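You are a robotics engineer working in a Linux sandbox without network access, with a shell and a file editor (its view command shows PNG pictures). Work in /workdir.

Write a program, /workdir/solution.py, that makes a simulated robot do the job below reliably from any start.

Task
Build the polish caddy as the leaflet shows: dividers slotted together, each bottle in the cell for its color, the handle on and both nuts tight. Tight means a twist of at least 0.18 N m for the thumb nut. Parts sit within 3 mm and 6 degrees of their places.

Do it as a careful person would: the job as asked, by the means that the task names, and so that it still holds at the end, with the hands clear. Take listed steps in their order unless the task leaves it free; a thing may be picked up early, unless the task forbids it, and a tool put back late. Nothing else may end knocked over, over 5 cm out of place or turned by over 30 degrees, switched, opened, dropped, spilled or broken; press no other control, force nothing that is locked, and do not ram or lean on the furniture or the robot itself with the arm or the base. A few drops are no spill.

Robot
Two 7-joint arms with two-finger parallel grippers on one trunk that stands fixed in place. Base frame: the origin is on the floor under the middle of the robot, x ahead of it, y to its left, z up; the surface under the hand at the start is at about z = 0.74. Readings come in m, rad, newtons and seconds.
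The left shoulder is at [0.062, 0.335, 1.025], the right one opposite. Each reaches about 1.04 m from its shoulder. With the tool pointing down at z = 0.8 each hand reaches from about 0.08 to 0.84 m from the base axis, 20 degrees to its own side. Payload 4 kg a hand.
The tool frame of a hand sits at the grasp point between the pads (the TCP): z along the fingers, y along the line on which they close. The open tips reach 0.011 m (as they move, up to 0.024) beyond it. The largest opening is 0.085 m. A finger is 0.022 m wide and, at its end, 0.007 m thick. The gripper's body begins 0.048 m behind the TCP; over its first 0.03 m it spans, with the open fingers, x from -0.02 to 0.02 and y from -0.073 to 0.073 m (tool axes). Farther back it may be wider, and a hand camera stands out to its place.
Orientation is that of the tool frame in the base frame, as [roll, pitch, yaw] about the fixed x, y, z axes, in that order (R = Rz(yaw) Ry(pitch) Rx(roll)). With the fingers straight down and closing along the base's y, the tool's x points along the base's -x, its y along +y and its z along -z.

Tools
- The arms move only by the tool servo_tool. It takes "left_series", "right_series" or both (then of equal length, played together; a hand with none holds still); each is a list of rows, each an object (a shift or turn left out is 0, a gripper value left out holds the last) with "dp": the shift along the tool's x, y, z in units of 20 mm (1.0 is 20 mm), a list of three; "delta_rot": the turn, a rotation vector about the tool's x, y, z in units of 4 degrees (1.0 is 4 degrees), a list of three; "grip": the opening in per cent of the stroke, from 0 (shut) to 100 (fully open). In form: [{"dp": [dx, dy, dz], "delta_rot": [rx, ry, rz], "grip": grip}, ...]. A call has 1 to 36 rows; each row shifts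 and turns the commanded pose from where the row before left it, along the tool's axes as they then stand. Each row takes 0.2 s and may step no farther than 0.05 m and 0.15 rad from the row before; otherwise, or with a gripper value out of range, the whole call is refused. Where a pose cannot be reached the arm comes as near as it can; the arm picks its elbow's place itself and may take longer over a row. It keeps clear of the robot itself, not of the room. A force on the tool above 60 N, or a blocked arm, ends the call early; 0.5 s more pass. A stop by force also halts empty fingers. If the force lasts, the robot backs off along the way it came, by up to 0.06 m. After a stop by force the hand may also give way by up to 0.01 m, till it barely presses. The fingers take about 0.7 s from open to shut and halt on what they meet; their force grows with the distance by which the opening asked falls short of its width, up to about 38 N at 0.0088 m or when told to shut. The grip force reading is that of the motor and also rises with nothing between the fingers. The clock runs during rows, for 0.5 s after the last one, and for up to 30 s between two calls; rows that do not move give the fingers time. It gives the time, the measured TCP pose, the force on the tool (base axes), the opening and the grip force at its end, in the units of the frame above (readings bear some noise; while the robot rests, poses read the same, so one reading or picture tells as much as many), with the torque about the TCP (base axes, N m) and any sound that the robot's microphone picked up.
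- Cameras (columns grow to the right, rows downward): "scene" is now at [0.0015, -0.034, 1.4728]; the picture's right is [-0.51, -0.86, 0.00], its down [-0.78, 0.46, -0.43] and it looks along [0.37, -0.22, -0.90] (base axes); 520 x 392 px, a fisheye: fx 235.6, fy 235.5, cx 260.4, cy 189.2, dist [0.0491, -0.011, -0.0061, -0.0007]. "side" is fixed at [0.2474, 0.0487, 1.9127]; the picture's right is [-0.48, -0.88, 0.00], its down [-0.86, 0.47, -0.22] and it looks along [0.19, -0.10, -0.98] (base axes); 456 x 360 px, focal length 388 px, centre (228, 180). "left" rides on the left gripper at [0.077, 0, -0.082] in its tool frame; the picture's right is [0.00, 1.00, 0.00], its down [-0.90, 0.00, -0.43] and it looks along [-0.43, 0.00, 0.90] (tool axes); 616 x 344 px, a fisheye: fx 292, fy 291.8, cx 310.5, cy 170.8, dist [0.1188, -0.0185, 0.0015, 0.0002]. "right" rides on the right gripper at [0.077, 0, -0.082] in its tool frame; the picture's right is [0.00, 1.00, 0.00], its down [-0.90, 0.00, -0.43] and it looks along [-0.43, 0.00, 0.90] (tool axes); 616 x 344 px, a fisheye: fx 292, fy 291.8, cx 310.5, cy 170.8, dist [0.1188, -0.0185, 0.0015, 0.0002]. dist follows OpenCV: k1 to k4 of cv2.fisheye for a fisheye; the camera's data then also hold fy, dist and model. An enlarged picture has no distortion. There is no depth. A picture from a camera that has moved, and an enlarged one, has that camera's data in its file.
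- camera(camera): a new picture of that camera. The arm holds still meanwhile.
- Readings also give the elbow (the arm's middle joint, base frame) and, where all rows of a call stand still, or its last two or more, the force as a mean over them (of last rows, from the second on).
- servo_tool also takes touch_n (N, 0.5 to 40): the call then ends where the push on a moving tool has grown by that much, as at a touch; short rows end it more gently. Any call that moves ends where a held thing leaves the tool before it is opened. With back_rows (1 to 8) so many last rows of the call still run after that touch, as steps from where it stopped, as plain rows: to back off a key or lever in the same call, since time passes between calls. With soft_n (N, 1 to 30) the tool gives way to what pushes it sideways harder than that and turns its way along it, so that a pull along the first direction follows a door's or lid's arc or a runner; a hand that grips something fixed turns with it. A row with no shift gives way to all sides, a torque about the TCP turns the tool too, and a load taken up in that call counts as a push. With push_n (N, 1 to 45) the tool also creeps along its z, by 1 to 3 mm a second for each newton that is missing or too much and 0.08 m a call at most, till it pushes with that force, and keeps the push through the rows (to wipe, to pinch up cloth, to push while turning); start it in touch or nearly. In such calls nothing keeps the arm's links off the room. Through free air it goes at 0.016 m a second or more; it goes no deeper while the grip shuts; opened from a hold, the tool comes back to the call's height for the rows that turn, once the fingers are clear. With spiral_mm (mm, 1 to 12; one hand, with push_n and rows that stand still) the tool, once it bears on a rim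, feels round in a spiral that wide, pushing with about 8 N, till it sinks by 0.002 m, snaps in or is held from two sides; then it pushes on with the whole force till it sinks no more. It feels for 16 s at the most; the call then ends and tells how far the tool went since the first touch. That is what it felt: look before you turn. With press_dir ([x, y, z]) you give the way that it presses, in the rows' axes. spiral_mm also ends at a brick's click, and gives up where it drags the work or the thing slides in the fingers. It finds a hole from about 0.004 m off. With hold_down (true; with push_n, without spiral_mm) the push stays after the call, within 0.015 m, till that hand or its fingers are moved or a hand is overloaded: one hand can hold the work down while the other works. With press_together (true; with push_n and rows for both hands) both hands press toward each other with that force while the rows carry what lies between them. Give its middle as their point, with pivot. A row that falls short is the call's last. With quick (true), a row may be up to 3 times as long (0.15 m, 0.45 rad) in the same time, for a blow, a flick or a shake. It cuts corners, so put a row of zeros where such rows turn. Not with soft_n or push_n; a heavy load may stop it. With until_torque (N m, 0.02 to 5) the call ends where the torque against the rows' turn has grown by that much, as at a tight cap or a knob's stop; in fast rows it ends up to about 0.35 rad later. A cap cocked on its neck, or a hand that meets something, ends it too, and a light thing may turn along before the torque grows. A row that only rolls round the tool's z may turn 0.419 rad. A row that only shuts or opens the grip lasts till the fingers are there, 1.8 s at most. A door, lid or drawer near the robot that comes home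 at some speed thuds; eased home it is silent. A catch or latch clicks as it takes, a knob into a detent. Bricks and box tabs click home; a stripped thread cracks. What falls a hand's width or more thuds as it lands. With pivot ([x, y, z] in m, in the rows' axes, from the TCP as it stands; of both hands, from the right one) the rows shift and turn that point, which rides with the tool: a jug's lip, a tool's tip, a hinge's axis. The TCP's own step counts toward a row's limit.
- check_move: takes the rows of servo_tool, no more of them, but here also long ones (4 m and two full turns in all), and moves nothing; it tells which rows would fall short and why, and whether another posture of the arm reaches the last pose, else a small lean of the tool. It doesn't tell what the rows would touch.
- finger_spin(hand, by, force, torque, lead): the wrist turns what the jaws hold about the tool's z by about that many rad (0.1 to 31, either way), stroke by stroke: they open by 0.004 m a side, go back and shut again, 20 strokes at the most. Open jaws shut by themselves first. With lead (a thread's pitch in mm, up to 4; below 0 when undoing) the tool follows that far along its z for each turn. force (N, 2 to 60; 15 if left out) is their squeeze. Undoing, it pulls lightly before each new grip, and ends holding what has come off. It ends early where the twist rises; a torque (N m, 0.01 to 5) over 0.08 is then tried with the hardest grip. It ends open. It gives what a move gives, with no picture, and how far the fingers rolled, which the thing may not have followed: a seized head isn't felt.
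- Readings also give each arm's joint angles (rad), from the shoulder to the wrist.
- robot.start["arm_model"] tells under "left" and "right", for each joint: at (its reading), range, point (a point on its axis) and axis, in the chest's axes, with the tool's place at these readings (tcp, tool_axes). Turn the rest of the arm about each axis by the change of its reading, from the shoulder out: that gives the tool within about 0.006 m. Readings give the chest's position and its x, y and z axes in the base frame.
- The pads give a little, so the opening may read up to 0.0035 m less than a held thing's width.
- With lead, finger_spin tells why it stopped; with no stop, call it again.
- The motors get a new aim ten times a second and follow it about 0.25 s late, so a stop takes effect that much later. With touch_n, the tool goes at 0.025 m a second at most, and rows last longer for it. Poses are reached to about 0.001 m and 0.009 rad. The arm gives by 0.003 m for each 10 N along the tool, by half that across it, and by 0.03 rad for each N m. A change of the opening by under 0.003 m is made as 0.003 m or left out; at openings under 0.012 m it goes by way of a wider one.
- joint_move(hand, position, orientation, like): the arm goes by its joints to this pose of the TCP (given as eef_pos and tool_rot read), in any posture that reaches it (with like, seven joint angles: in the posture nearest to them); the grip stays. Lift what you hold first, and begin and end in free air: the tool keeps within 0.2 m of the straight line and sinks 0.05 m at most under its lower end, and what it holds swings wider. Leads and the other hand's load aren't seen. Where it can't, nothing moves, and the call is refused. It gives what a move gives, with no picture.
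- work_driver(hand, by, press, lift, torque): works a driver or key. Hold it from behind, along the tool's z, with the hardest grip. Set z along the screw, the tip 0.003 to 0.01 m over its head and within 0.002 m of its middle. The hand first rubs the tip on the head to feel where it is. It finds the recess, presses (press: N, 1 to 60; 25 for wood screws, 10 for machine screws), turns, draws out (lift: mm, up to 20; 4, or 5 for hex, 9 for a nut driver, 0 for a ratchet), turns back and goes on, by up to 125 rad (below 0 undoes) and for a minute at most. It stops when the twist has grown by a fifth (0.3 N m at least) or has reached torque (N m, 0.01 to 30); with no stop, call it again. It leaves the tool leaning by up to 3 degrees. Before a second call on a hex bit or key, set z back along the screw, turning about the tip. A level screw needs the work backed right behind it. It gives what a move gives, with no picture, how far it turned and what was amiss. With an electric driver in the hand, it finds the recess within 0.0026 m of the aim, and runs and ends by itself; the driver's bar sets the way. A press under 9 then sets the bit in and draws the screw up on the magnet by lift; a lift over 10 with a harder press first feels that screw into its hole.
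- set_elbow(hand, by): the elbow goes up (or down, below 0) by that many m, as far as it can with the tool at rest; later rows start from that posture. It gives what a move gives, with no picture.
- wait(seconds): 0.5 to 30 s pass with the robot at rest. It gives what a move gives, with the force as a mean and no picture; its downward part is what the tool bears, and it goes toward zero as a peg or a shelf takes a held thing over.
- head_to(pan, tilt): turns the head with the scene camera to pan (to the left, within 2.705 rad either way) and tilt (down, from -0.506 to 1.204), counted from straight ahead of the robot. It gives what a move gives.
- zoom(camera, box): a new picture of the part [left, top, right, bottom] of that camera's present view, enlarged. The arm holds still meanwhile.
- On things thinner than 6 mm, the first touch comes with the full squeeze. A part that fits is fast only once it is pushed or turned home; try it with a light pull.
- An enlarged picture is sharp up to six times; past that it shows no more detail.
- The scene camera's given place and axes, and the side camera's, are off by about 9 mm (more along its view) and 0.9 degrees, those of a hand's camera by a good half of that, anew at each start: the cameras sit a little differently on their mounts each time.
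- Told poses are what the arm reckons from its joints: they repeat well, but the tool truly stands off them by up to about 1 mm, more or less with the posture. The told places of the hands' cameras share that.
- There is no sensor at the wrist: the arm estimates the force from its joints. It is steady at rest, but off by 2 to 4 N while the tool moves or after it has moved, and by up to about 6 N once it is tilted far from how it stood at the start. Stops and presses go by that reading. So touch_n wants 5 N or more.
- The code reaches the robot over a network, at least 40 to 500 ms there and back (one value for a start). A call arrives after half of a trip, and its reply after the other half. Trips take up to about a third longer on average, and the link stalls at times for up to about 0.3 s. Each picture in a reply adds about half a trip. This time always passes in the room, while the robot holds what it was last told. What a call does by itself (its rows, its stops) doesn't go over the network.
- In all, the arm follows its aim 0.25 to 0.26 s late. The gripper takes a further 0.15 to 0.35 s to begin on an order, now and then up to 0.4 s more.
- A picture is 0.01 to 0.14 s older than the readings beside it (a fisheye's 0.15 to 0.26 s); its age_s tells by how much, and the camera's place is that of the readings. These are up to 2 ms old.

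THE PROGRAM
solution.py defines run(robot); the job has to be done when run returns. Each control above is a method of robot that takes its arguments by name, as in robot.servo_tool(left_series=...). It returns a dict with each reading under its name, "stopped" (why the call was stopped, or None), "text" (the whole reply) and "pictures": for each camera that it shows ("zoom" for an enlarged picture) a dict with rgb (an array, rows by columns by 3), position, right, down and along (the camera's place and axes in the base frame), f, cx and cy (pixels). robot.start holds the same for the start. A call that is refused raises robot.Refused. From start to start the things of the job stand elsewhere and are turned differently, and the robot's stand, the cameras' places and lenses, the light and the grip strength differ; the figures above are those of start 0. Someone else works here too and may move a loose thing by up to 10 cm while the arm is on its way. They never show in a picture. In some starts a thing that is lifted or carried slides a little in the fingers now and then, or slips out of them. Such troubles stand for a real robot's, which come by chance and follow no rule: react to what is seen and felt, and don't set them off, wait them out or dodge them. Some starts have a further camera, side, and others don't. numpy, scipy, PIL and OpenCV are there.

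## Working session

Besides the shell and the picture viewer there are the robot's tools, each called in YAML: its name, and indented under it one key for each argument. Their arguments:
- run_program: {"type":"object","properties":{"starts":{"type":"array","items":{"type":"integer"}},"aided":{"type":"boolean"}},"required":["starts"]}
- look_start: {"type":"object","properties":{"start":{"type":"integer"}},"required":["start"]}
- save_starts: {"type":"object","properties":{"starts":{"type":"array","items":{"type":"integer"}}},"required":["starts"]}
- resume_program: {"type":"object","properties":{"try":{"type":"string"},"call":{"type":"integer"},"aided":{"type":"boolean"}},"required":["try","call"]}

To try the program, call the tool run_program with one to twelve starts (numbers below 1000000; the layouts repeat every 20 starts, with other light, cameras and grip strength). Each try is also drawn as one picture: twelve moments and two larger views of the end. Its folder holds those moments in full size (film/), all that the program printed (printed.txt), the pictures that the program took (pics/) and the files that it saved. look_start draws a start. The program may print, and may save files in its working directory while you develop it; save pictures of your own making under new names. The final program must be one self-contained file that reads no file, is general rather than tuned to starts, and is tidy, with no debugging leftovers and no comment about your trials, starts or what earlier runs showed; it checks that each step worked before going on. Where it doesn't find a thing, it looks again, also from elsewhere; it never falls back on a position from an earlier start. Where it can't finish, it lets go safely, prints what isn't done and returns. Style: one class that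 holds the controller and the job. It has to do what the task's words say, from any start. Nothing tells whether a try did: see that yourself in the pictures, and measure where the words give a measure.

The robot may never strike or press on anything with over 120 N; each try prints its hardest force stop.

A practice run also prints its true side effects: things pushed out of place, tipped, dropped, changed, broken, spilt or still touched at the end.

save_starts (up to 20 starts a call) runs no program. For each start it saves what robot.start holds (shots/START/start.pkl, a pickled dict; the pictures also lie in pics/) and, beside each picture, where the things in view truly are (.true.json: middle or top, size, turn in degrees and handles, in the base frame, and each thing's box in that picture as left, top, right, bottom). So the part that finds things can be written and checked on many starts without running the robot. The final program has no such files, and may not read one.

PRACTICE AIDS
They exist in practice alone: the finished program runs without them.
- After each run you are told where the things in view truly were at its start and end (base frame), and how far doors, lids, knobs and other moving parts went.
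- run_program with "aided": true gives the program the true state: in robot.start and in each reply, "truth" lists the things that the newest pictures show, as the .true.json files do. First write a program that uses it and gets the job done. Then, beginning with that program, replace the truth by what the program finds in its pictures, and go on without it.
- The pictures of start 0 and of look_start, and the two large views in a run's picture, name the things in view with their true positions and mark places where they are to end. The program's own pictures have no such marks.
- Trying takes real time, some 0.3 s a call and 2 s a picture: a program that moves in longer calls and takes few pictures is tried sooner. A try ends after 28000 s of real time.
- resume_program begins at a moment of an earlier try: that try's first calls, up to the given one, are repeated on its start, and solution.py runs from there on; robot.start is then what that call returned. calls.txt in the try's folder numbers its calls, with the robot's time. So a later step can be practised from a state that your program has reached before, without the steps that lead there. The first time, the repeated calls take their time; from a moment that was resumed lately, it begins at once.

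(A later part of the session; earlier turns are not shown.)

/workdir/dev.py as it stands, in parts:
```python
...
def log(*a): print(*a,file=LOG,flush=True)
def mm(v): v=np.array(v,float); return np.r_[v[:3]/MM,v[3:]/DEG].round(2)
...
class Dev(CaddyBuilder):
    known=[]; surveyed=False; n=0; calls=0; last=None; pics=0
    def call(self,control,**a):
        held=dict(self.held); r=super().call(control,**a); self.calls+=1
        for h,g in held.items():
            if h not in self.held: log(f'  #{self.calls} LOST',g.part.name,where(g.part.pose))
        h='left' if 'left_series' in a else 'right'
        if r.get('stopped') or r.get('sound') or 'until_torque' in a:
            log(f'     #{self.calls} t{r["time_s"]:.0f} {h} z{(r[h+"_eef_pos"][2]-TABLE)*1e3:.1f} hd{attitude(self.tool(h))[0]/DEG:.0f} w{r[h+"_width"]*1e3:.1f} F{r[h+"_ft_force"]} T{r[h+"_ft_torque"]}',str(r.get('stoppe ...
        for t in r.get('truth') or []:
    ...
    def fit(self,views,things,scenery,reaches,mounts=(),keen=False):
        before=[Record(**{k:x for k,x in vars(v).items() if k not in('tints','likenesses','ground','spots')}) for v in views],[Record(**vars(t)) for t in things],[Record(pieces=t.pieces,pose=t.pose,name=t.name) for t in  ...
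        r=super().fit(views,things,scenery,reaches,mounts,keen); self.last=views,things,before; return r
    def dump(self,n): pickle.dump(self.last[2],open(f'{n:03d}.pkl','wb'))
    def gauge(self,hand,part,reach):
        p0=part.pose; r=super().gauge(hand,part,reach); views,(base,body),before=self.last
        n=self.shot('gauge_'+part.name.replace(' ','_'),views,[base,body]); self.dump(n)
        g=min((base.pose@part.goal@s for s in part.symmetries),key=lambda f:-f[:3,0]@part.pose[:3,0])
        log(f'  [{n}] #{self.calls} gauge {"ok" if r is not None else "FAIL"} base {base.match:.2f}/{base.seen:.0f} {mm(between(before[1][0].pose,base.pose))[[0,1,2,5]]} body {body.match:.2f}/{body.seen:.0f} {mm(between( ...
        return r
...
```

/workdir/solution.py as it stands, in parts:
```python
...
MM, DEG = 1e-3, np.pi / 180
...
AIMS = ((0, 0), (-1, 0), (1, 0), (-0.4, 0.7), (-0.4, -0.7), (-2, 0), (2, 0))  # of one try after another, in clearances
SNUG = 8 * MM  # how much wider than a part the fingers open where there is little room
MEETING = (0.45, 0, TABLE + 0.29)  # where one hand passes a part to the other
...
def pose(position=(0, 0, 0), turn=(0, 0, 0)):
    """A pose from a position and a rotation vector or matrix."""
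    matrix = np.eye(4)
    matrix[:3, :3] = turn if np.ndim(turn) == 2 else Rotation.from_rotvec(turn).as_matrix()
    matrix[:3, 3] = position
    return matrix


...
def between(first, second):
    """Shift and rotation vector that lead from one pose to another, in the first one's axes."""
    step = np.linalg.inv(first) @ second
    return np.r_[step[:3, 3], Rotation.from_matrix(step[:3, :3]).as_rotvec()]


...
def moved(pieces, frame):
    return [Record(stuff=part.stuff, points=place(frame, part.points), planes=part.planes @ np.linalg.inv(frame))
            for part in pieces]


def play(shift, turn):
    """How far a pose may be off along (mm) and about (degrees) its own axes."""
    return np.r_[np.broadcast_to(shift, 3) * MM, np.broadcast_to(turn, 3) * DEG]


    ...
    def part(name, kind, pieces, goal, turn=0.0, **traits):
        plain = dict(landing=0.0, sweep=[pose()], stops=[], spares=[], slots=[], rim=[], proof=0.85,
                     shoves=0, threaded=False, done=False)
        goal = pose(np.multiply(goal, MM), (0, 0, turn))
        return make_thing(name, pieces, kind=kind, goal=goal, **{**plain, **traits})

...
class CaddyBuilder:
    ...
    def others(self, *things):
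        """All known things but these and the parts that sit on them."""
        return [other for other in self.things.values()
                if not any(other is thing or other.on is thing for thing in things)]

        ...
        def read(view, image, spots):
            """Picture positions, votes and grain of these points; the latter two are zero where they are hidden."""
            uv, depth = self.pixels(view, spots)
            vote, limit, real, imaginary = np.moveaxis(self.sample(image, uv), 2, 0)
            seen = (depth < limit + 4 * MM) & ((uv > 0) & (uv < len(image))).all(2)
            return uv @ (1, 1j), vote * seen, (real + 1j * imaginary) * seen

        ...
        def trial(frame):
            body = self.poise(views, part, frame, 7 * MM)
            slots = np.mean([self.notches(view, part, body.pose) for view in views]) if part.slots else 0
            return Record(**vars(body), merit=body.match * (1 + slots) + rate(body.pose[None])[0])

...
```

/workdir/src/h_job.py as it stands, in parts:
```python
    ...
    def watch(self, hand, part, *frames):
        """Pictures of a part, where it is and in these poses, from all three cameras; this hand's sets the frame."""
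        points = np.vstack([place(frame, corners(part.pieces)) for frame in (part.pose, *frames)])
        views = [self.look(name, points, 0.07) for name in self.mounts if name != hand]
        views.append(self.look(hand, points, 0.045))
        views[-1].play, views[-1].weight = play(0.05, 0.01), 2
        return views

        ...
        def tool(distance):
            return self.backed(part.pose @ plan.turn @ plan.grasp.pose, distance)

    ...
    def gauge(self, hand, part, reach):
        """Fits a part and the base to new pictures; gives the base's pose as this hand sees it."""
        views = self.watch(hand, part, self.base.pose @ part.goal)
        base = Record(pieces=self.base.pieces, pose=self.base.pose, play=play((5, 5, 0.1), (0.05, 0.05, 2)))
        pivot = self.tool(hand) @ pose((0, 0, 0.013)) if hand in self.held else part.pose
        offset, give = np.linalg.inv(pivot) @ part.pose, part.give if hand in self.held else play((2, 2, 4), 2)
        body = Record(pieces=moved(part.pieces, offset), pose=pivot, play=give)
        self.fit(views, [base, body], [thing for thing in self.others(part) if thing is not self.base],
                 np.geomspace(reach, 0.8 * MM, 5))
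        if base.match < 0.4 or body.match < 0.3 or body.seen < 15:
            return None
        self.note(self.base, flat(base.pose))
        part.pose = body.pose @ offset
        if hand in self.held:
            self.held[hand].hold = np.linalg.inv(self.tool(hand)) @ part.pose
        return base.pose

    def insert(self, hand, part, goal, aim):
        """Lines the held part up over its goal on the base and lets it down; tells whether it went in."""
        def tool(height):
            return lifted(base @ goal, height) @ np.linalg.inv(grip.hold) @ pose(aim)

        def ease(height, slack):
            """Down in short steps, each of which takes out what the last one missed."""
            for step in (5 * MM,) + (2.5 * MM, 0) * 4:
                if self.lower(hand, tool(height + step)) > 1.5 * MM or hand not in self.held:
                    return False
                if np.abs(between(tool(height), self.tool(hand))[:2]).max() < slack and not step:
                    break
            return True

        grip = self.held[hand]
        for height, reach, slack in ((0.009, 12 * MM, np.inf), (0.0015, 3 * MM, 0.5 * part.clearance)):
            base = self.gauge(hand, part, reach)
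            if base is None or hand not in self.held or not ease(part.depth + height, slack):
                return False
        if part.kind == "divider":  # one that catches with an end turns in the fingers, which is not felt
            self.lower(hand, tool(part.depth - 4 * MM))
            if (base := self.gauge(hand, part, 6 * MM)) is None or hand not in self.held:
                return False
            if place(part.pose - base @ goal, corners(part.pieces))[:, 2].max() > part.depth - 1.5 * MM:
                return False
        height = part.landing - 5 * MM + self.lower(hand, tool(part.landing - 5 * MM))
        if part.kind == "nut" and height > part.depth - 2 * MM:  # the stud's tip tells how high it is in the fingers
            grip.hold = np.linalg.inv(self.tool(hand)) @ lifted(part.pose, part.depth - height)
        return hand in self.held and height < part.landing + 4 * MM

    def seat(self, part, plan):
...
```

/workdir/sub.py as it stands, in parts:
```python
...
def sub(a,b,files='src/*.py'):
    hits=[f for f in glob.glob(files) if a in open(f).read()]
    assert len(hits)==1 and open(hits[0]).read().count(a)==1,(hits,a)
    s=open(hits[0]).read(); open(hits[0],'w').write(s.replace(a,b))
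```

View /tmp/m.jpg

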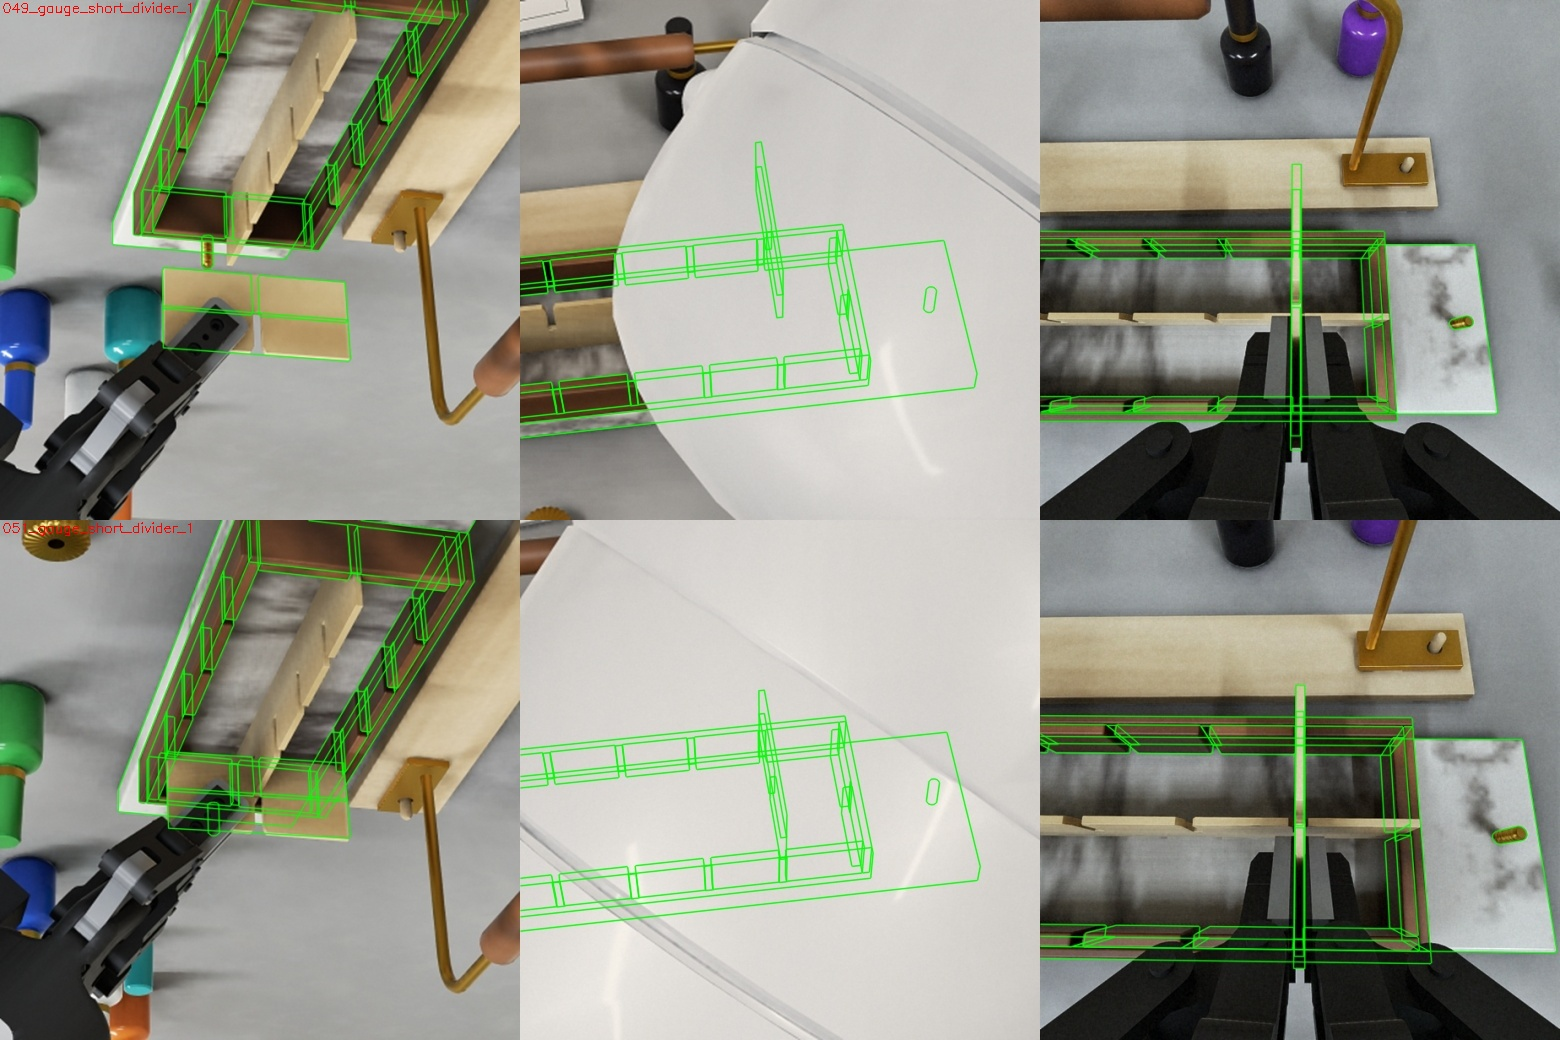

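```bash
cd /workdir && rm -rf src_039 && cp -r src src_039 && python3 - <<'EOF'
from sub import sub
sub('''        views = self.watch(hand, part, self.base.pose @ part.goal)
        base = Record(pieces=self.base.pieces, pose=self.base.pose, play=play((5, 5, 0.1), (0.05, 0.05, 2)))
        pivot = self.tool(hand) @ pose((0, 0, 0.013)) if hand in self.held else part.pose
        offset, give = np.linalg.inv(pivot) @ part.pose, part.give if hand in self.held else play((2, 2, 4), 2)
        body = Record(pieces=moved(part.pieces, offset), pose=pivot, play=give)
        self.fit(views, [base, body], [thing for thing in self.others(part) if thing is not self.base],
                 np.geomspace(reach, 0.8 * MM, 5))
        if base.match''','''        def trial(slide):
            base = Record(pieces=self.base.pieces, pose=self.base.pose, play=play((5, 5, 0.1), (0.05, 0.05, 2)))
            body = Record(pieces=moved(part.pieces, offset), pose=pivot @ pose(np.multiply(slide, MM)), play=give)
            self.fit([copy(view) for view in views], [base, body], scenery, np.geomspace(reach, 0.8 * MM, 5))
            return base, body

        views = self.watch(hand, part, self.base.pose @ part.goal)
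        scenery = [thing for thing in self.others(part) if thing is not self.base]
        pivot = self.tool(hand) @ pose((0, 0, 0.013)) if hand in self.held else part.pose
        offset, give = np.linalg.inv(pivot) @ part.pose, part.give if hand in self.held else play((2, 2, 4), 2)
        base, body = trial((0, 0, 0))
        if body.match < 0.6 and hand in self.held and reach > 10 * MM:  # it may have slid between the pads
            best = max(map(trial, SLIDES), key=lambda fit: fit[1].match)
            base, body = best if best[1].match > body.match + 0.15 else (base, body)
        if base.match''')
sub('''SNUG = 8 * MM''','''SLIDES = ((-12, 0, 0), (12, 0, 0), (-24, 0, 0), (24, 0, 0), (0, 0, 10))  # mm, in the tool frame
SNUG = 8 * MM''')
sub('''        return hand in self.held and height < part.landing + 4 * MM
''','''        return hand in self.held and height < part.landing + (8 if part.kind == "divider" else 4) * MM
''')
s=open('dev.py').read()
s=s.replace("self.last=views,things,before; return r","self.last=views,things,before; self.fits.append(self.last); return r")
s=s.replace("known=[]; surveyed=False;","fits=[]; known=[]; surveyed=False;")
s=s.replace("p0=part.pose; r=super().gauge(hand,part,reach); views,(base,body),before=self.last","p0=part.pose; self.fits=[]; r=super().gauge(hand,part,reach); b=max(self.fits,key=lambda f:f[1][1].match); self.last=b if b[1][1].match>self.fits[0][1][1].match+.15 else self.fits[0]\n        if self.last is not self.fits[0]: log('  SLID',self.fits[0][1][1].match,mm(between(self.fits[0][2][1][1].pose,self.last[1][1].pose)))\n        self.fits=[]; views,(base,body),before=self.last")
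s=s.replace("self.fits.append(self.last)","self.fits=self.fits[-7:]+[self.last]")
open('dev.py','w').write(s)
EOF
./mk.sh final && python3 unused.py solution.py && grep -n "def gauge" -A28 src/h_job.py
```

```text
1707 solution.py
unused method __init__
unused func run
120
131:    def gauge(self, hand, part, reach):
132-        """Fits a part and the base to new pictures; gives the base's pose as this hand sees it."""
133-        def trial(slide):
134-            base = Record(pieces=self.base.pieces, pose=self.base.pose, play=play((5, 5, 0.1), (0.05, 0.05, 2)))
135-            body = Record(pieces=moved(part.pieces, offset), pose=pivot @ pose(np.multiply(slide, MM)), play=give)
136-            self.fit([copy(view) for view in views], [base, body], scenery, np.geomspace(reach, 0.8 * MM, 5))
137-            return base, body
138-
139-        views = self.watch(hand, part, self.base.pose @ part.goal)
140-        scenery = [thing for thing in self.others(part) if thing is not self.base]
141-        pivot = self.tool(hand) @ pose((0, 0, 0.013)) if hand in self.held else part.pose
142-        offset, give = np.linalg.inv(pivot) @ part.pose, part.give if hand in self.held else play((2, 2, 4), 2)
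143-        base, body = trial((0, 0, 0))
144-        if body.match < 0.6 and hand in self.held and reach > 10 * MM:  # it may have slid between the pads
145-            best = max(map(trial, SLIDES), key=lambda fit: fit[1].match)
146-            base, body = best if best[1].match > body.match + 0.15 else (base, body)
147-        if base.match < 0.4 or body.match < 0.3 or body.seen < 15:
148-            return None
149-        self.note(self.base, flat(base.pose))
150-        part.pose = body.pose @ offset
151-        if hand in self.held:
152-            self.held[hand].hold = np.linalg.inv(self.tool(hand)) @ part.pose
153-        return base.pose
154-
155-    def insert(self, hand, part, goal, aim):
156-        """Lines the held part up over its goal on the base and lets it down; tells whether it went in."""
157-        def tool(height):
158-            return lifted(base @ goal, height) @ np.linalg.inv(grip.hold) @ pose(aim)
159-
```

run_program:
  starts: [120,121,122,123,124,125,126,127,128,129]

```text
start 120: the program ran to its end; ended at 1776 s after 1358 calls; force stops 0; side effects: none; picture: runs/040_start120/film.png
truly, at the start (base frame, m): caddy base middle [0.365, -0.08, 0.759], turned 89.0 degrees; long divider middle [0.612, 0.225, 0.767], turned -84.0 degrees; short divider middle [0.557, 0.278, 0.767], turned -84.0 degrees; short divider middle [0.568, 0.162, 0.767], turned -84.0 degrees; short divider middle [0.507, 0.273, 0.767], turned -84.0 degrees; short divider middle [0.518, 0.158, 0.767], turned -84.0 degrees; gel polish bottle middle [0.36, -0.448, 0.778], turned 141.0 degrees; gel polish bottle middle [0.575, -0.31, 0.778], turned 156.0 degrees; gel polish bottle middle [0.298, -0.569, 0.778], turned 84.0 degrees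; gel polish bottle middle [0.393, -0.374, 0.778], turned 101.0 degrees; gel polish bottle middle [0.458, -0.414, 0.778], turned -82.0 degrees; gel polish bottle middle [0.46, -0.267, 0.778], turned -147.0 degrees; gel polish bottle middle [0.493, -0.327, 0.778], turned -20.0 degrees; gel polish bottle middle [0.532, -0.226, 0.778], turned 26.0 degrees; gel polish bottle middle [0.464, -0.12, 0.778], turned 131.0 degrees; gel polish bottle middle [0.76, -0.178, 0.778], turned -148.0 degrees
truly, at the end (base frame, m): caddy base middle [0.365, -0.08, 0.759], turned 90.0 degrees; long divider middle [0.365, -0.08, 0.773], turned -90.0 degrees; short divider middle [0.365, -0.1, 0.773], turned 0.0 degrees; short divider middle [0.365, -0.14, 0.773], turned 0.0 degrees; short divider middle [0.365, -0.02, 0.773], turned 0.0 degrees; short divider middle [0.365, -0.06, 0.773], turned 0.0 degrees; gel polish bottle middle [0.384, -0.161, 0.792], turned -162.0 degrees; gel polish bottle middle [0.384, -0.121, 0.792], turned -168.0 degrees; gel polish bottle middle [0.385, -0.08, 0.792], turned 82.0 degrees; gel polish bottle middle [0.386, -0.04, 0.792], turned 150.0 degrees; gel polish bottle middle [0.385, 0.001, 0.792], turned -32.0 degrees; gel polish bottle middle [0.345, -0.16, 0.792], turned -121.0 degrees; gel polish bottle middle [0.345, -0.12, 0.792], turned 34.0 degrees; gel polish bottle middle [0.345, -0.079, 0.792], turned 75.0 degrees; gel polish bottle middle [0.345, -0.04, 0.792], turned 162.0 degrees; gel polish bottle middle [0.346, 0.0, 0.792], turned -78.0 degrees
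The caddy is built.

start 121: the program ran to its end; ended at 1708 s after 1327 calls; force stops 0; side effects: none; picture: runs/040_start121/film.png
truly, at the start (base frame, m): caddy base middle [0.522, -0.004, 0.759], turned -87.0 degrees; long divider middle [0.568, 0.318, 0.767], turned -89.0 degrees; short divider middle [0.518, 0.376, 0.767], turned -89.0 degrees; short divider middle [0.519, 0.26, 0.767], turned -89.0 degrees; short divider middle [0.468, 0.375, 0.767], turned -89.0 degrees; short divider middle [0.469, 0.259, 0.767], turned -89.0 degrees; gel polish bottle middle [0.405, -0.244, 0.778], turned 73.0 degrees; gel polish bottle middle [0.367, -0.05, 0.778], turned -153.0 degrees; gel polish bottle middle [0.424, -0.177, 0.778], turned 131.0 degrees; gel polish bottle middle [0.694, -0.414, 0.778], turned 21.0 degrees; gel polish bottle middle [0.692, -0.144, 0.778], turned 77.0 degrees; gel polish bottle middle [0.55, -0.241, 0.778], turned -26.0 degrees; gel polish bottle middle [0.587, -0.391, 0.778], turned -70.0 degrees; gel polish bottle middle [0.627, -0.291, 0.778], turned 26.0 degrees; gel polish bottle middle [0.452, -0.347, 0.778], turned 67.0 degrees; gel polish bottle middle [0.368, 0.011, 0.778], turned -23.0 degrees
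truly, at the end (base frame, m): caddy base middle [0.523, -0.004, 0.759], turned -87.0 degrees; long divider middle [0.523, -0.004, 0.773], turned -87.0 degrees; short divider middle [0.522, 0.016, 0.773], turned -177.0 degrees; short divider middle [0.52, 0.056, 0.773], turned 3.0 degrees; short divider middle [0.525, -0.064, 0.773], turned -177.0 degrees; short divider middle [0.524, -0.024, 0.773], turned 3.0 degrees; gel polish bottle middle [0.499, 0.076, 0.792], turned 96.0 degrees; gel polish bottle middle [0.5, 0.034, 0.792], turned -159.0 degrees; gel polish bottle middle [0.502, -0.003, 0.792], turned 59.0 degrees; gel polish bottle middle [0.504, -0.045, 0.792], turned 81.0 degrees; gel polish bottle middle [0.507, -0.085, 0.792], turned 115.0 degrees; gel polish bottle middle [0.538, 0.077, 0.792], turned 8.0 degrees; gel polish bottle middle [0.54, 0.037, 0.792], turned 6.0 degrees; gel polish bottle middle [0.543, -0.003, 0.792], turned 87.0 degrees; gel polish bottle middle [0.545, -0.044, 0.792], turned 137.0 degrees; gel polish bottle middle [0.546, -0.084, 0.792], turned -16.0 degrees
The caddy is built.

start 122: the program ran to its end; ended at 2200 s after 1437 calls; force stops 0; side effects: none; picture: runs/040_start122/film.png
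truly, at the start (base frame, m): caddy base middle [0.359, -0.133, 0.759], turned -97.0 degrees; long divider middle [0.46, 0.17, 0.767], turned -90.0 degrees; short divider middle [0.41, 0.228, 0.767], turned -90.0 degrees; short divider middle [0.41, 0.112, 0.767], turned -90.0 degrees; short divider middle [0.36, 0.228, 0.767], turned -90.0 degrees; short divider middle [0.36, 0.112, 0.767], turned -90.0 degrees; gel polish bottle middle [0.377, -0.456, 0.778], turned 22.0 degrees; gel polish bottle middle [0.478, -0.248, 0.778], turned -65.0 degrees; gel polish bottle middle [0.451, -0.52, 0.778], turned 174.0 degrees; gel polish bottle middle [0.297, -0.647, 0.778], turned 43.0 degrees; gel polish bottle middle [0.473, -0.314, 0.778], turned -45.0 degrees; gel polish bottle middle [0.278, -0.497, 0.778], turned -143.0 degrees; gel polish bottle middle [0.532, -0.417, 0.778], turned 118.0 degrees; gel polish bottle middle [0.277, -0.372, 0.778], turned -129.0 degrees; gel polish bottle middle [0.376, -0.582, 0.778], turned 97.0 degrees; gel polish bottle middle [0.464, -0.407, 0.778], turned -44.0 degrees
truly, at the end (base frame, m): caddy base middle [0.361, -0.129, 0.759], turned -96.0 degrees; long divider middle [0.361, -0.13, 0.773], turned -96.0 degrees; short divider middle [0.363, -0.11, 0.773], turned -6.0 degrees; short divider middle [0.368, -0.07, 0.773], turned 174.0 degrees; short divider middle [0.354, -0.189, 0.773], turned 174.0 degrees; short divider middle [0.359, -0.15, 0.773], turned 174.0 degrees; gel polish bottle middle [0.351, -0.049, 0.792], turned 70.0 degrees; gel polish bottle middle [0.346, -0.087, 0.792], turned -40.0 degrees; gel polish bottle middle [0.342, -0.127, 0.792], turned -126.0 degrees; gel polish bottle middle [0.337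, -0.167, 0.792], turned 51.0 degrees; gel polish bottle middle [0.332, -0.207, 0.792], turned -9.0 degrees; gel polish bottle middle [0.391, -0.052, 0.792], turned -71.0 degrees; gel polish bottle middle [0.386, -0.092, 0.792], turned -178.0 degrees; gel polish bottle middle [0.381, -0.131, 0.792], turned -133.0 degrees; gel polish bottle middle [0.376, -0.173, 0.792], turned -174.0 degrees; gel polish bottle middle [0.371, -0.212, 0.792], turned 23.0 degrees
The caddy is built.

start 123: the program ran to its end; ended at 1632 s after 1345 calls; force stops 0; side effects: none; picture: runs/040_start123/film.png
truly, at the start (base frame, m): caddy base middle [0.539, -0.127, 0.759], turned -89.0 degrees; long divider middle [0.499, 0.21, 0.767], turned -73.0 degrees; short divider middle [0.434, 0.251, 0.767], turned -73.0 degrees; short divider middle [0.468, 0.14, 0.767], turned -73.0 degrees; short divider middle [0.386, 0.237, 0.767], turned -73.0 degrees; short divider middle [0.42, 0.126, 0.767], turned -73.0 degrees; gel polish bottle middle [0.529, -0.495, 0.778], turned -150.0 degrees; gel polish bottle middle [0.366, -0.568, 0.778], turned 171.0 degrees; gel polish bottle middle [0.429, -0.548, 0.778], turned -21.0 degrees; gel polish bottle middle [0.71, -0.261, 0.778], turned 116.0 degrees; gel polish bottle middle [0.413, -0.378, 0.778], turned -107.0 degrees; gel polish bottle middle [0.38, -0.315, 0.778], turned 146.0 degrees; gel polish bottle middle [0.582, -0.356, 0.778], turned 3.0 degrees; gel polish bottle middle [0.767, -0.294, 0.778], turned 95.0 degrees; gel polish bottle middle [0.616, -0.514, 0.778], turned 53.0 degrees; gel polish bottle middle [0.38, 0.004, 0.778], turned 117.0 degrees
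truly, at the end (base frame, m): caddy base middle [0.54, -0.126, 0.759], turned -89.0 degrees; long divider middle [0.54, -0.126, 0.773], turned -89.0 degrees; short divider middle [0.54, -0.106, 0.773], turned 2.0 degrees; short divider middle [0.539, -0.066, 0.773], turned 2.0 degrees; short divider middle [0.542, -0.186, 0.773], turned -179.0 degrees; short divider middle [0.541, -0.146, 0.773], turned -179.0 degrees; gel polish bottle middle [0.517, -0.048, 0.792], turned -92.0 degrees; gel polish bottle middle [0.519, -0.086, 0.792], turned 170.0 degrees; gel polish bottle middle [0.519, -0.128, 0.792], turned 60.0 degrees; gel polish bottle middle [0.521, -0.167, 0.792], turned 73.0 degrees; gel polish bottle middle [0.521, -0.206, 0.792], turned -52.0 degrees; gel polish bottle middle [0.557, -0.046, 0.792], turned 167.0 degrees; gel polish bottle middle [0.559, -0.086, 0.792], turned -40.0 degrees; gel polish bottle middle [0.56, -0.126, 0.792], turned 131.0 degrees; gel polish bottle middle [0.561, -0.165, 0.792], turned 126.0 degrees; gel polish bottle middle [0.562, -0.205, 0.792], turned 129.0 degrees
The caddy is built.

start 124: the program ran to its end; ended at 1801 s after 1510 calls; force stops 0; side effects: none; picture: runs/040_start124/film.png
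truly, at the start (base frame, m): caddy base middle [0.584, -0.019, 0.759], turned 94.0 degrees; long divider middle [0.604, 0.298, 0.767], turned -81.0 degrees; short divider middle [0.546, 0.348, 0.767], turned -81.0 degrees; short divider middle [0.563, 0.233, 0.767], turned -81.0 degrees; short divider middle [0.497, 0.34, 0.767], turned -81.0 degrees; short divider middle [0.514, 0.226, 0.767], turned -81.0 degrees; gel polish bottle middle [0.577, -0.535, 0.778], turned -70.0 degrees; gel polish bottle middle [0.695, -0.226, 0.778], turned 66.0 degrees; gel polish bottle middle [0.484, -0.412, 0.778], turned 79.0 degrees; gel polish bottle middle [0.462, -0.029, 0.778], turned -126.0 degrees; gel polish bottle middle [0.417, -0.366, 0.778], turned -117.0 degrees; gel polish bottle middle [0.636, -0.397, 0.778], turned -39.0 degrees; gel polish bottle middle [0.456, -0.088, 0.778], turned 69.0 degrees; gel polish bottle middle [0.492, -0.328, 0.778], turned -33.0 degrees; gel polish bottle middle [0.488, -0.26, 0.778], turned 172.0 degrees; gel polish bottle middle [0.389, -0.011, 0.778], turned 110.0 degrees
truly, at the end (base frame, m): caddy base middle [0.591, -0.012, 0.759], turned 97.0 degrees; long divider middle [0.591, -0.012, 0.773], turned -83.0 degrees; short divider middle [0.593, -0.032, 0.773], turned 7.0 degrees; short divider middle [0.598, -0.072, 0.773], turned 7.0 degrees; short divider middle [0.585, 0.048, 0.773], turned 7.0 degrees; short divider middle [0.589, 0.008, 0.773], turned 7.0 degrees; gel polish bottle middle [0.62, -0.089, 0.792], turned -30.0 degrees; gel polish bottle middle [0.616, -0.051, 0.792], turned 109.0 degrees; gel polish bottle middle [0.61, -0.01, 0.792], turned 55.0 degrees; gel polish bottle middle [0.606, 0.03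, 0.792], turned -35.0 degrees; gel polish bottle middle [0.601, 0.07, 0.792], turned -143.0 degrees; gel polish bottle middle [0.581, -0.095, 0.792], turned -10.0 degrees; gel polish bottle middle [0.575, -0.055, 0.792], turned 102.0 degrees; gel polish bottle middle [0.571, -0.014, 0.792], turned 31.0 degrees; gel polish bottle middle [0.566, 0.025, 0.792], turned -138.0 degrees; gel polish bottle middle [0.561, 0.065, 0.792], turned 111.0 degrees
The caddy is built.

start 125: the program ran to its end; ended at 1988 s after 1489 calls; force stops 0; side effects: none; picture: runs/040_start125/film.png
truly, at the start (base frame, m): caddy base middle [0.414, 0.01, 0.759], turned -91.0 degrees; long divider middle [0.51, 0.35, 0.767], turned -93.0 degrees; short divider middle [0.463, 0.41, 0.767], turned -93.0 degrees; short divider middle [0.458, 0.294, 0.767], turned -93.0 degrees; short divider middle [0.413, 0.413, 0.767], turned -93.0 degrees; short divider middle [0.408, 0.297, 0.767], turned -93.0 degrees; gel polish bottle middle [0.455, -0.384, 0.778], turned -53.0 degrees; gel polish bottle middle [0.338, -0.353, 0.778], turned -1.0 degrees; gel polish bottle middle [0.433, -0.228, 0.778], turned 178.0 degrees; gel polish bottle middle [0.267, -0.166, 0.778], turned -89.0 degrees; gel polish bottle middle [0.266, -0.426, 0.778], turned -61.0 degrees; gel polish bottle middle [0.409, -0.454, 0.778], turned -114.0 degrees; gel polish bottle middle [0.302, -0.49, 0.778], turned 125.0 degrees; gel polish bottle middle [0.356, -0.249, 0.778], turned -94.0 degrees; gel polish bottle middle [0.316, -0.095, 0.778], turned 107.0 degrees; gel polish bottle middle [0.578, -0.239, 0.778], turned -174.0 degrees
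truly, at the end (base frame, m): caddy base middle [0.415, 0.011, 0.759], turned -91.0 degrees; long divider middle [0.415, 0.011, 0.773], turned 89.0 degrees; short divider middle [0.416, 0.031, 0.773], turned 179.0 degrees; short divider middle [0.417, 0.07, 0.773], turned -1.0 degrees; short divider middle [0.415, -0.05, 0.773], turned 179.0 degrees; short divider middle [0.415, -0.01, 0.773], turned -1.0 degrees; gel polish bottle middle [0.397, 0.091, 0.792], turned -21.0 degrees; gel polish bottle middle [0.397, 0.051, 0.792], turned 49.0 degrees; gel polish bottle middle [0.397, 0.012, 0.792], turned -151.0 degrees; gel polish bottle middle [0.395, -0.028, 0.792], turned -84.0 degrees; gel polish bottle middle [0.394, -0.068, 0.792], turned 109.0 degrees; gel polish bottle middle [0.436, 0.09, 0.792], turned -49.0 degrees; gel polish bottle middle [0.437, 0.052, 0.792], turned -141.0 degrees; gel polish bottle middle [0.436, 0.01, 0.792], turned -51.0 degrees; gel polish bottle middle [0.434, -0.031, 0.792], turned 118.0 degrees; gel polish bottle middle [0.433, -0.069, 0.792], turned -125.0 degrees
The caddy is built.

start 126: the program ran to its end; ended at 2302 s after 1598 calls; force stops 0; side effects: none; picture: runs/040_start126/film.png
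truly, at the start (base frame, m): caddy base middle [0.624, -0.059, 0.759], turned 88.0 degrees; long divider middle [0.704, 0.344, 0.767], turned -88.0 degrees; short divider middle [0.652, 0.4, 0.767], turned -88.0 degrees; short divider middle [0.657, 0.284, 0.767], turned -88.0 degrees; short divider middle [0.602, 0.398, 0.767], turned -88.0 degrees; short divider middle [0.607, 0.282, 0.767], turned -88.0 degrees; gel polish bottle middle [0.66, -0.323, 0.778], turned -35.0 degrees; gel polish bottle middle [0.758, -0.276, 0.778], turned -166.0 degrees; gel polish bottle middle [0.583, -0.43, 0.778], turned 152.0 degrees; gel polish bottle middle [0.532, -0.26, 0.778], turned -178.0 degrees; gel polish bottle middle [0.511, -0.004, 0.778], turned 111.0 degrees; gel polish bottle middle [0.76, -0.432, 0.778], turned -70.0 degrees; gel polish bottle middle [0.863, -0.098, 0.778], turned -149.0 degrees; gel polish bottle middle [0.468, -0.107, 0.778], turned -14.0 degrees; gel polish bottle middle [0.515, -0.476, 0.778], turned 84.0 degrees; gel polish bottle middle [0.449, -0.463, 0.778], turned -136.0 degrees
truly, at the end (base frame, m): caddy base middle [0.637, -0.049, 0.759], turned 93.0 degrees; long divider middle [0.637, -0.05, 0.773], turned -87.0 degrees; short divider middle [0.638, -0.07, 0.773], turned -177.0 degrees; short divider middle [0.64, -0.11, 0.773], turned 3.0 degrees; short divider middle [0.634, 0.01, 0.773], turned -177.0 degrees; short divider middle [0.636, -0.029, 0.773], turned 3.0 degrees; gel polish bottle middle [0.661, -0.129, 0.792], turned -15.0 degrees; gel polish bottle middle [0.659, -0.088, 0.792], turned -119.0 degrees; gel polish bottle middle [0.656, -0.048, 0.792], turned -154.0 degrees; gel polish bottle middle [0.655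, -0.008, 0.792], turned -142.0 degrees; gel polish bottle middle [0.653, 0.032, 0.792], turned 112.0 degrees; gel polish bottle middle [0.621, -0.131, 0.792], turned -41.0 degrees; gel polish bottle middle [0.62, -0.093, 0.792], turned 113.0 degrees; gel polish bottle middle [0.617, -0.051, 0.792], turned 21.0 degrees; gel polish bottle middle [0.614, -0.012, 0.792], turned 173.0 degrees; gel polish bottle middle [0.614, 0.03, 0.792], turned -55.0 degrees
The caddy is built.

start 127: the program ran to its end; ended at 2150 s after 1462 calls; force stops 0; side effects: none; picture: runs/040_start127/film.png
truly, at the start (base frame, m): caddy base middle [0.471, 0.055, 0.759], turned 83.0 degrees; long divider middle [0.501, 0.371, 0.767], turned -92.0 degrees; short divider middle [0.453, 0.431, 0.767], turned -92.0 degrees; short divider middle [0.449, 0.315, 0.767], turned -92.0 degrees; short divider middle [0.403, 0.432, 0.767], turned -92.0 degrees; short divider middle [0.399, 0.316, 0.767], turned -92.0 degrees; gel polish bottle middle [0.414, -0.307, 0.778], turned 134.0 degrees; gel polish bottle middle [0.48, -0.335, 0.778], turned 166.0 degrees; gel polish bottle middle [0.488, -0.227, 0.778], turned -107.0 degrees; gel polish bottle middle [0.313, -0.411, 0.778], turned -64.0 degrees; gel polish bottle middle [0.387, -0.388, 0.778], turned -164.0 degrees; gel polish bottle middle [0.346, -0.188, 0.778], turned 95.0 degrees; gel polish bottle middle [0.561, -0.474, 0.778], turned -146.0 degrees; gel polish bottle middle [0.634, -0.208, 0.778], turned 21.0 degrees; gel polish bottle middle [0.406, -0.473, 0.778], turned 148.0 degrees; gel polish bottle middle [0.352, -0.247, 0.778], turned 81.0 degrees
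truly, at the end (base frame, m): caddy base middle [0.478, 0.055, 0.759], turned 85.0 degrees; long divider middle [0.478, 0.055, 0.773], turned 85.0 degrees; short divider middle [0.476, 0.035, 0.773], turned 175.0 degrees; short divider middle [0.473, -0.005, 0.773], turned -5.0 degrees; short divider middle [0.483, 0.114, 0.773], turned 175.0 degrees; short divider middle [0.479, 0.075, 0.773], turned -5.0 degrees; gel polish bottle middle [0.49, -0.026, 0.792], turned 162.0 degrees; gel polish bottle middle [0.494, 0.013, 0.792], turned -155.0 degrees; gel polish bottle middle [0.497, 0.054, 0.792], turned -77.0 degrees; gel polish bottle middle [0.501, 0.093, 0.792], turned -4.0 degrees; gel polish bottle middle [0.504, 0.133, 0.792], turned -112.0 degrees; gel polish bottle middle [0.45, -0.024, 0.792], turned 86.0 degrees; gel polish bottle middle [0.454, 0.016, 0.792], turned -69.0 degrees; gel polish bottle middle [0.457, 0.056, 0.792], turned 65.0 degrees; gel polish bottle middle [0.46, 0.096, 0.792], turned -133.0 degrees; gel polish bottle middle [0.464, 0.137, 0.792], turned 126.0 degrees
The caddy is built.

start 128: the program ran to its end; ended at 1678 s after 1372 calls; force stops 0; side effects: none; picture: runs/040_start128/film.png
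truly, at the start (base frame, m): caddy base middle [0.58, -0.028, 0.759], turned -94.0 degrees; long divider middle [0.587, 0.384, 0.767], turned -54.0 degrees; short divider middle [0.513, 0.401, 0.767], turned -54.0 degrees; short divider middle [0.582, 0.308, 0.767], turned -54.0 degrees; short divider middle [0.472, 0.371, 0.767], turned -54.0 degrees; short divider middle [0.541, 0.278, 0.767], turned -54.0 degrees; gel polish bottle middle [0.482, -0.228, 0.778], turned 36.0 degrees; gel polish bottle middle [0.483, -0.067, 0.778], turned -117.0 degrees; gel polish bottle middle [0.496, -0.385, 0.778], turned 144.0 degrees; gel polish bottle middle [0.521, -0.488, 0.778], turned -87.0 degrees; gel polish bottle middle [0.658, -0.266, 0.778], turned 100.0 degrees; gel polish bottle middle [0.371, -0.188, 0.778], turned -120.0 degrees; gel polish bottle middle [0.714, -0.249, 0.778], turned 68.0 degrees; gel polish bottle middle [0.564, -0.308, 0.778], turned 23.0 degrees; gel polish bottle middle [0.444, -0.481, 0.778], turned -113.0 degrees; gel polish bottle middle [0.738, -0.432, 0.778], turned 70.0 degrees
truly, at the end (base frame, m): caddy base middle [0.58, -0.028, 0.759], turned -94.0 degrees; long divider middle [0.58, -0.028, 0.773], turned -94.0 degrees; short divider middle [0.582, -0.008, 0.773], turned -4.0 degrees; short divider middle [0.584, 0.032, 0.773], turned -3.0 degrees; short divider middle [0.576, -0.088, 0.773], turned -4.0 degrees; short divider middle [0.579, -0.049, 0.773], turned -4.0 degrees; gel polish bottle middle [0.564, 0.052, 0.792], turned 56.0 degrees; gel polish bottle middle [0.563, 0.013, 0.792], turned -127.0 degrees; gel polish bottle middle [0.559, -0.027, 0.792], turned -164.0 degrees; gel polish bottle middle [0.558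, -0.067, 0.792], turned -30.0 degrees; gel polish bottle middle [0.556, -0.107, 0.792], turned 134.0 degrees; gel polish bottle middle [0.605, 0.05, 0.792], turned -93.0 degrees; gel polish bottle middle [0.603, 0.01, 0.792], turned 111.0 degrees; gel polish bottle middle [0.6, -0.03, 0.792], turned 79.0 degrees; gel polish bottle middle [0.598, -0.07, 0.792], turned -34.0 degrees; gel polish bottle middle [0.594, -0.109, 0.792], turned 139.0 degrees
The caddy is built.

start 129: the program ran to its end; ended at 1854 s after 1454 calls; force stops 0; side effects: none; picture: runs/040_start129/film.png
truly, at the start (base frame, m): caddy base middle [0.471, -0.166, 0.759], turned -88.0 degrees; long divider middle [0.424, 0.189, 0.767], turned -97.0 degrees; short divider middle [0.382, 0.253, 0.767], turned -97.0 degrees; short divider middle [0.367, 0.138, 0.767], turned -97.0 degrees; short divider middle [0.332, 0.259, 0.767], turned -97.0 degrees; short divider middle [0.318, 0.144, 0.767], turned -97.0 degrees; gel polish bottle middle [0.33, -0.527, 0.778], turned -98.0 degrees; gel polish bottle middle [0.485, -0.61, 0.778], turned -130.0 degrees; gel polish bottle middle [0.733, -0.207, 0.778], turned 111.0 degrees; gel polish bottle middle [0.523, -0.405, 0.778], turned 18.0 degrees; gel polish bottle middle [0.445, -0.494, 0.778], turned 2.0 degrees; gel polish bottle middle [0.315, -0.3, 0.778], turned -14.0 degrees; gel polish bottle middle [0.375, -0.268, 0.778], turned -44.0 degrees; gel polish bottle middle [0.395, -0.389, 0.778], turned 131.0 degrees; gel polish bottle middle [0.305, -0.638, 0.778], turned 67.0 degrees; gel polish bottle middle [0.58, -0.523, 0.778], turned 90.0 degrees
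truly, at the end (base frame, m): caddy base middle [0.467, -0.167, 0.759], turned -84.0 degrees; long divider middle [0.467, -0.168, 0.773], turned -84.0 degrees; short divider middle [0.465, -0.147, 0.773], turned -174.0 degrees; short divider middle [0.46, -0.107, 0.773], turned -174.0 degrees; short divider middle [0.474, -0.227, 0.773], turned -174.0 degrees; short divider middle [0.469, -0.187, 0.773], turned -174.0 degrees; gel polish bottle middle [0.439, -0.09, 0.792], turned -29.0 degrees; gel polish bottle middle [0.442, -0.128, 0.792], turned -42.0 degrees; gel polish bottle middle [0.447, -0.168, 0.792], turned 144.0 degrees; gel polish bottle middle [0.452, -0.21, 0.792], turned 82.0 degrees; gel polish bottle middle [0.457, -0.249, 0.792], turned 71.0 degrees; gel polish bottle middle [0.477, -0.086, 0.792], turned 16.0 degrees; gel polish bottle middle [0.483, -0.125, 0.792], turned 10.0 degrees; gel polish bottle middle [0.487, -0.165, 0.792], turned -150.0 degrees; gel polish bottle middle [0.49, -0.205, 0.792], turned 175.0 degrees; gel polish bottle middle [0.495, -0.245, 0.792], turned 170.0 degrees
The caddy is built.
```

```bash
cd /workdir && cp solution.py final_040.py && rm -rf src_040 && cp -r src src_040 && cat endpics.py && python3 endpics.py 040 && ls runs/040_start120 && cat ev.py | head -40
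```

```text
import glob,re,cv2,sys,numpy as np
run=sys.argv[1]; rows=[]
for d in sorted(glob.glob(f'/workdir/runs/{run}_start*')):
    fs=sorted(glob.glob(d+'/pics/*_zoom.png'),key=lambda f:int(re.findall(r'\d+',f)[-1]))
    ims=[cv2.resize(cv2.imread(f),(250,250),interpolation=cv2.INTER_AREA) for f in fs[-2:]]
    im=cv2.imread(sorted(glob.glob(d+'/film/*.png'))[-1])
    ims.append(cv2.resize(im[110:290,170:410],(333,250),interpolation=cv2.INTER_CUBIC))
    r=np.hstack(ims); cv2.putText(r,d.split('start')[-1],(4,18),0,.6,(0,0,255),2); rows.append(r)
if len(rows)>1:
    rows+=[np.zeros_like(rows[0])]*(len(rows)%2); h=len(rows)//2; rows=[np.hstack([np.vstack(rows[:h]),np.vstack(rows[h:])])]
cv2.imwrite('/tmp/m.jpg',rows[0])
calls.txt
film
film.png
pics
printed.txt
solution.py
import sys,re,glob
# ev.py RUN [starts] : anomalies only
run=sys.argv[1]; fs=[f'runs/{run}_start{i}/log.txt' for i in sys.argv[2:]] or sorted(glob.glob(f'runs/{run}_start*/log.txt'),key=lambda f:int(re.search(r'start(\d+)',f)[1]))
for f in fs:
    out=[]; part=''; last=None; surveyed=False
    def add(s):
        global last
        if part!=last: out.append(f'|{part}:'); last=part
        out.append(s)
    for l in open(f):
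        l=l.strip()
        if l.startswith('SURVEY'): surveyed=True
        if m:=re.match(r'PLAN #(\d+) t\d+ (.*) at .*?\) (\w)',l):
            p=m[2].replace(' bottle','').replace('short divider ','s').replace(' divider','').replace(' ','')
            if p==part: add('again'+m[3].upper()+m[1])
            part=p
            if 'stop' in l: add('relay')
        elif m:=re.match(r'\[(\d+)\].*confirm (.*) False ([\d.]+)',l): add(f'c!{m[2].split()[0]}[{m[1]}]{m[3]}')
        elif m:=re.match(r'\[(\d+)\].*gauge FAIL base ([\d.]+).*body ([\d.]+)',l): add(f'g![{m[1]}]{m[2]}/{m[3]}')
        elif m:=re.match(r'#\d+ insert False height (.*)',l): add(f'ins!{float(m[1]):.0f}')
        elif 'LOST' in l: add('LOST'+l.split()[0]+l[l.index('('):].replace(' ',''))
        elif 'pick False' in l: add('pick!')
        elif 'sits False' in l: add('sits!')
        elif 'screw False' in l: add('screw!')
        elif m:=re.match(r'locate (.*) (True|False)',l):
            if surveyed or m[2]=='False': add(f'loc{"+" if m[2]=="True" else "!"}{m[1].split()[0]}')
        elif l.startswith('calibrate False'): add('cal!')
        elif l.startswith('TRAVEL') and 'False' in l: add('travel!')
        elif 'left the tool' in l: add('DROP'+l.split()[0])
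        elif 'thud' in l or 'crack' in l: add('SOUND'+l.split()[0])
        elif l.startswith('#') and 'stopped' in l and 'changed' not in l: add('STOP'+l.split()[0])
        elif 'Traceback' in l: add('CRASH')
        elif l.startswith('END'): out.append('END '+' '.join(x[:5] for x in l.split()[1:4]))
    s=' '.join(out); s=re.sub(r'( \S+)\1+',lambda m:m[1]+'*%d'%(len(m[0])//len(m[1])),s)
    print(re.search(r'start(\d+)',f)[1],s[:900])
```

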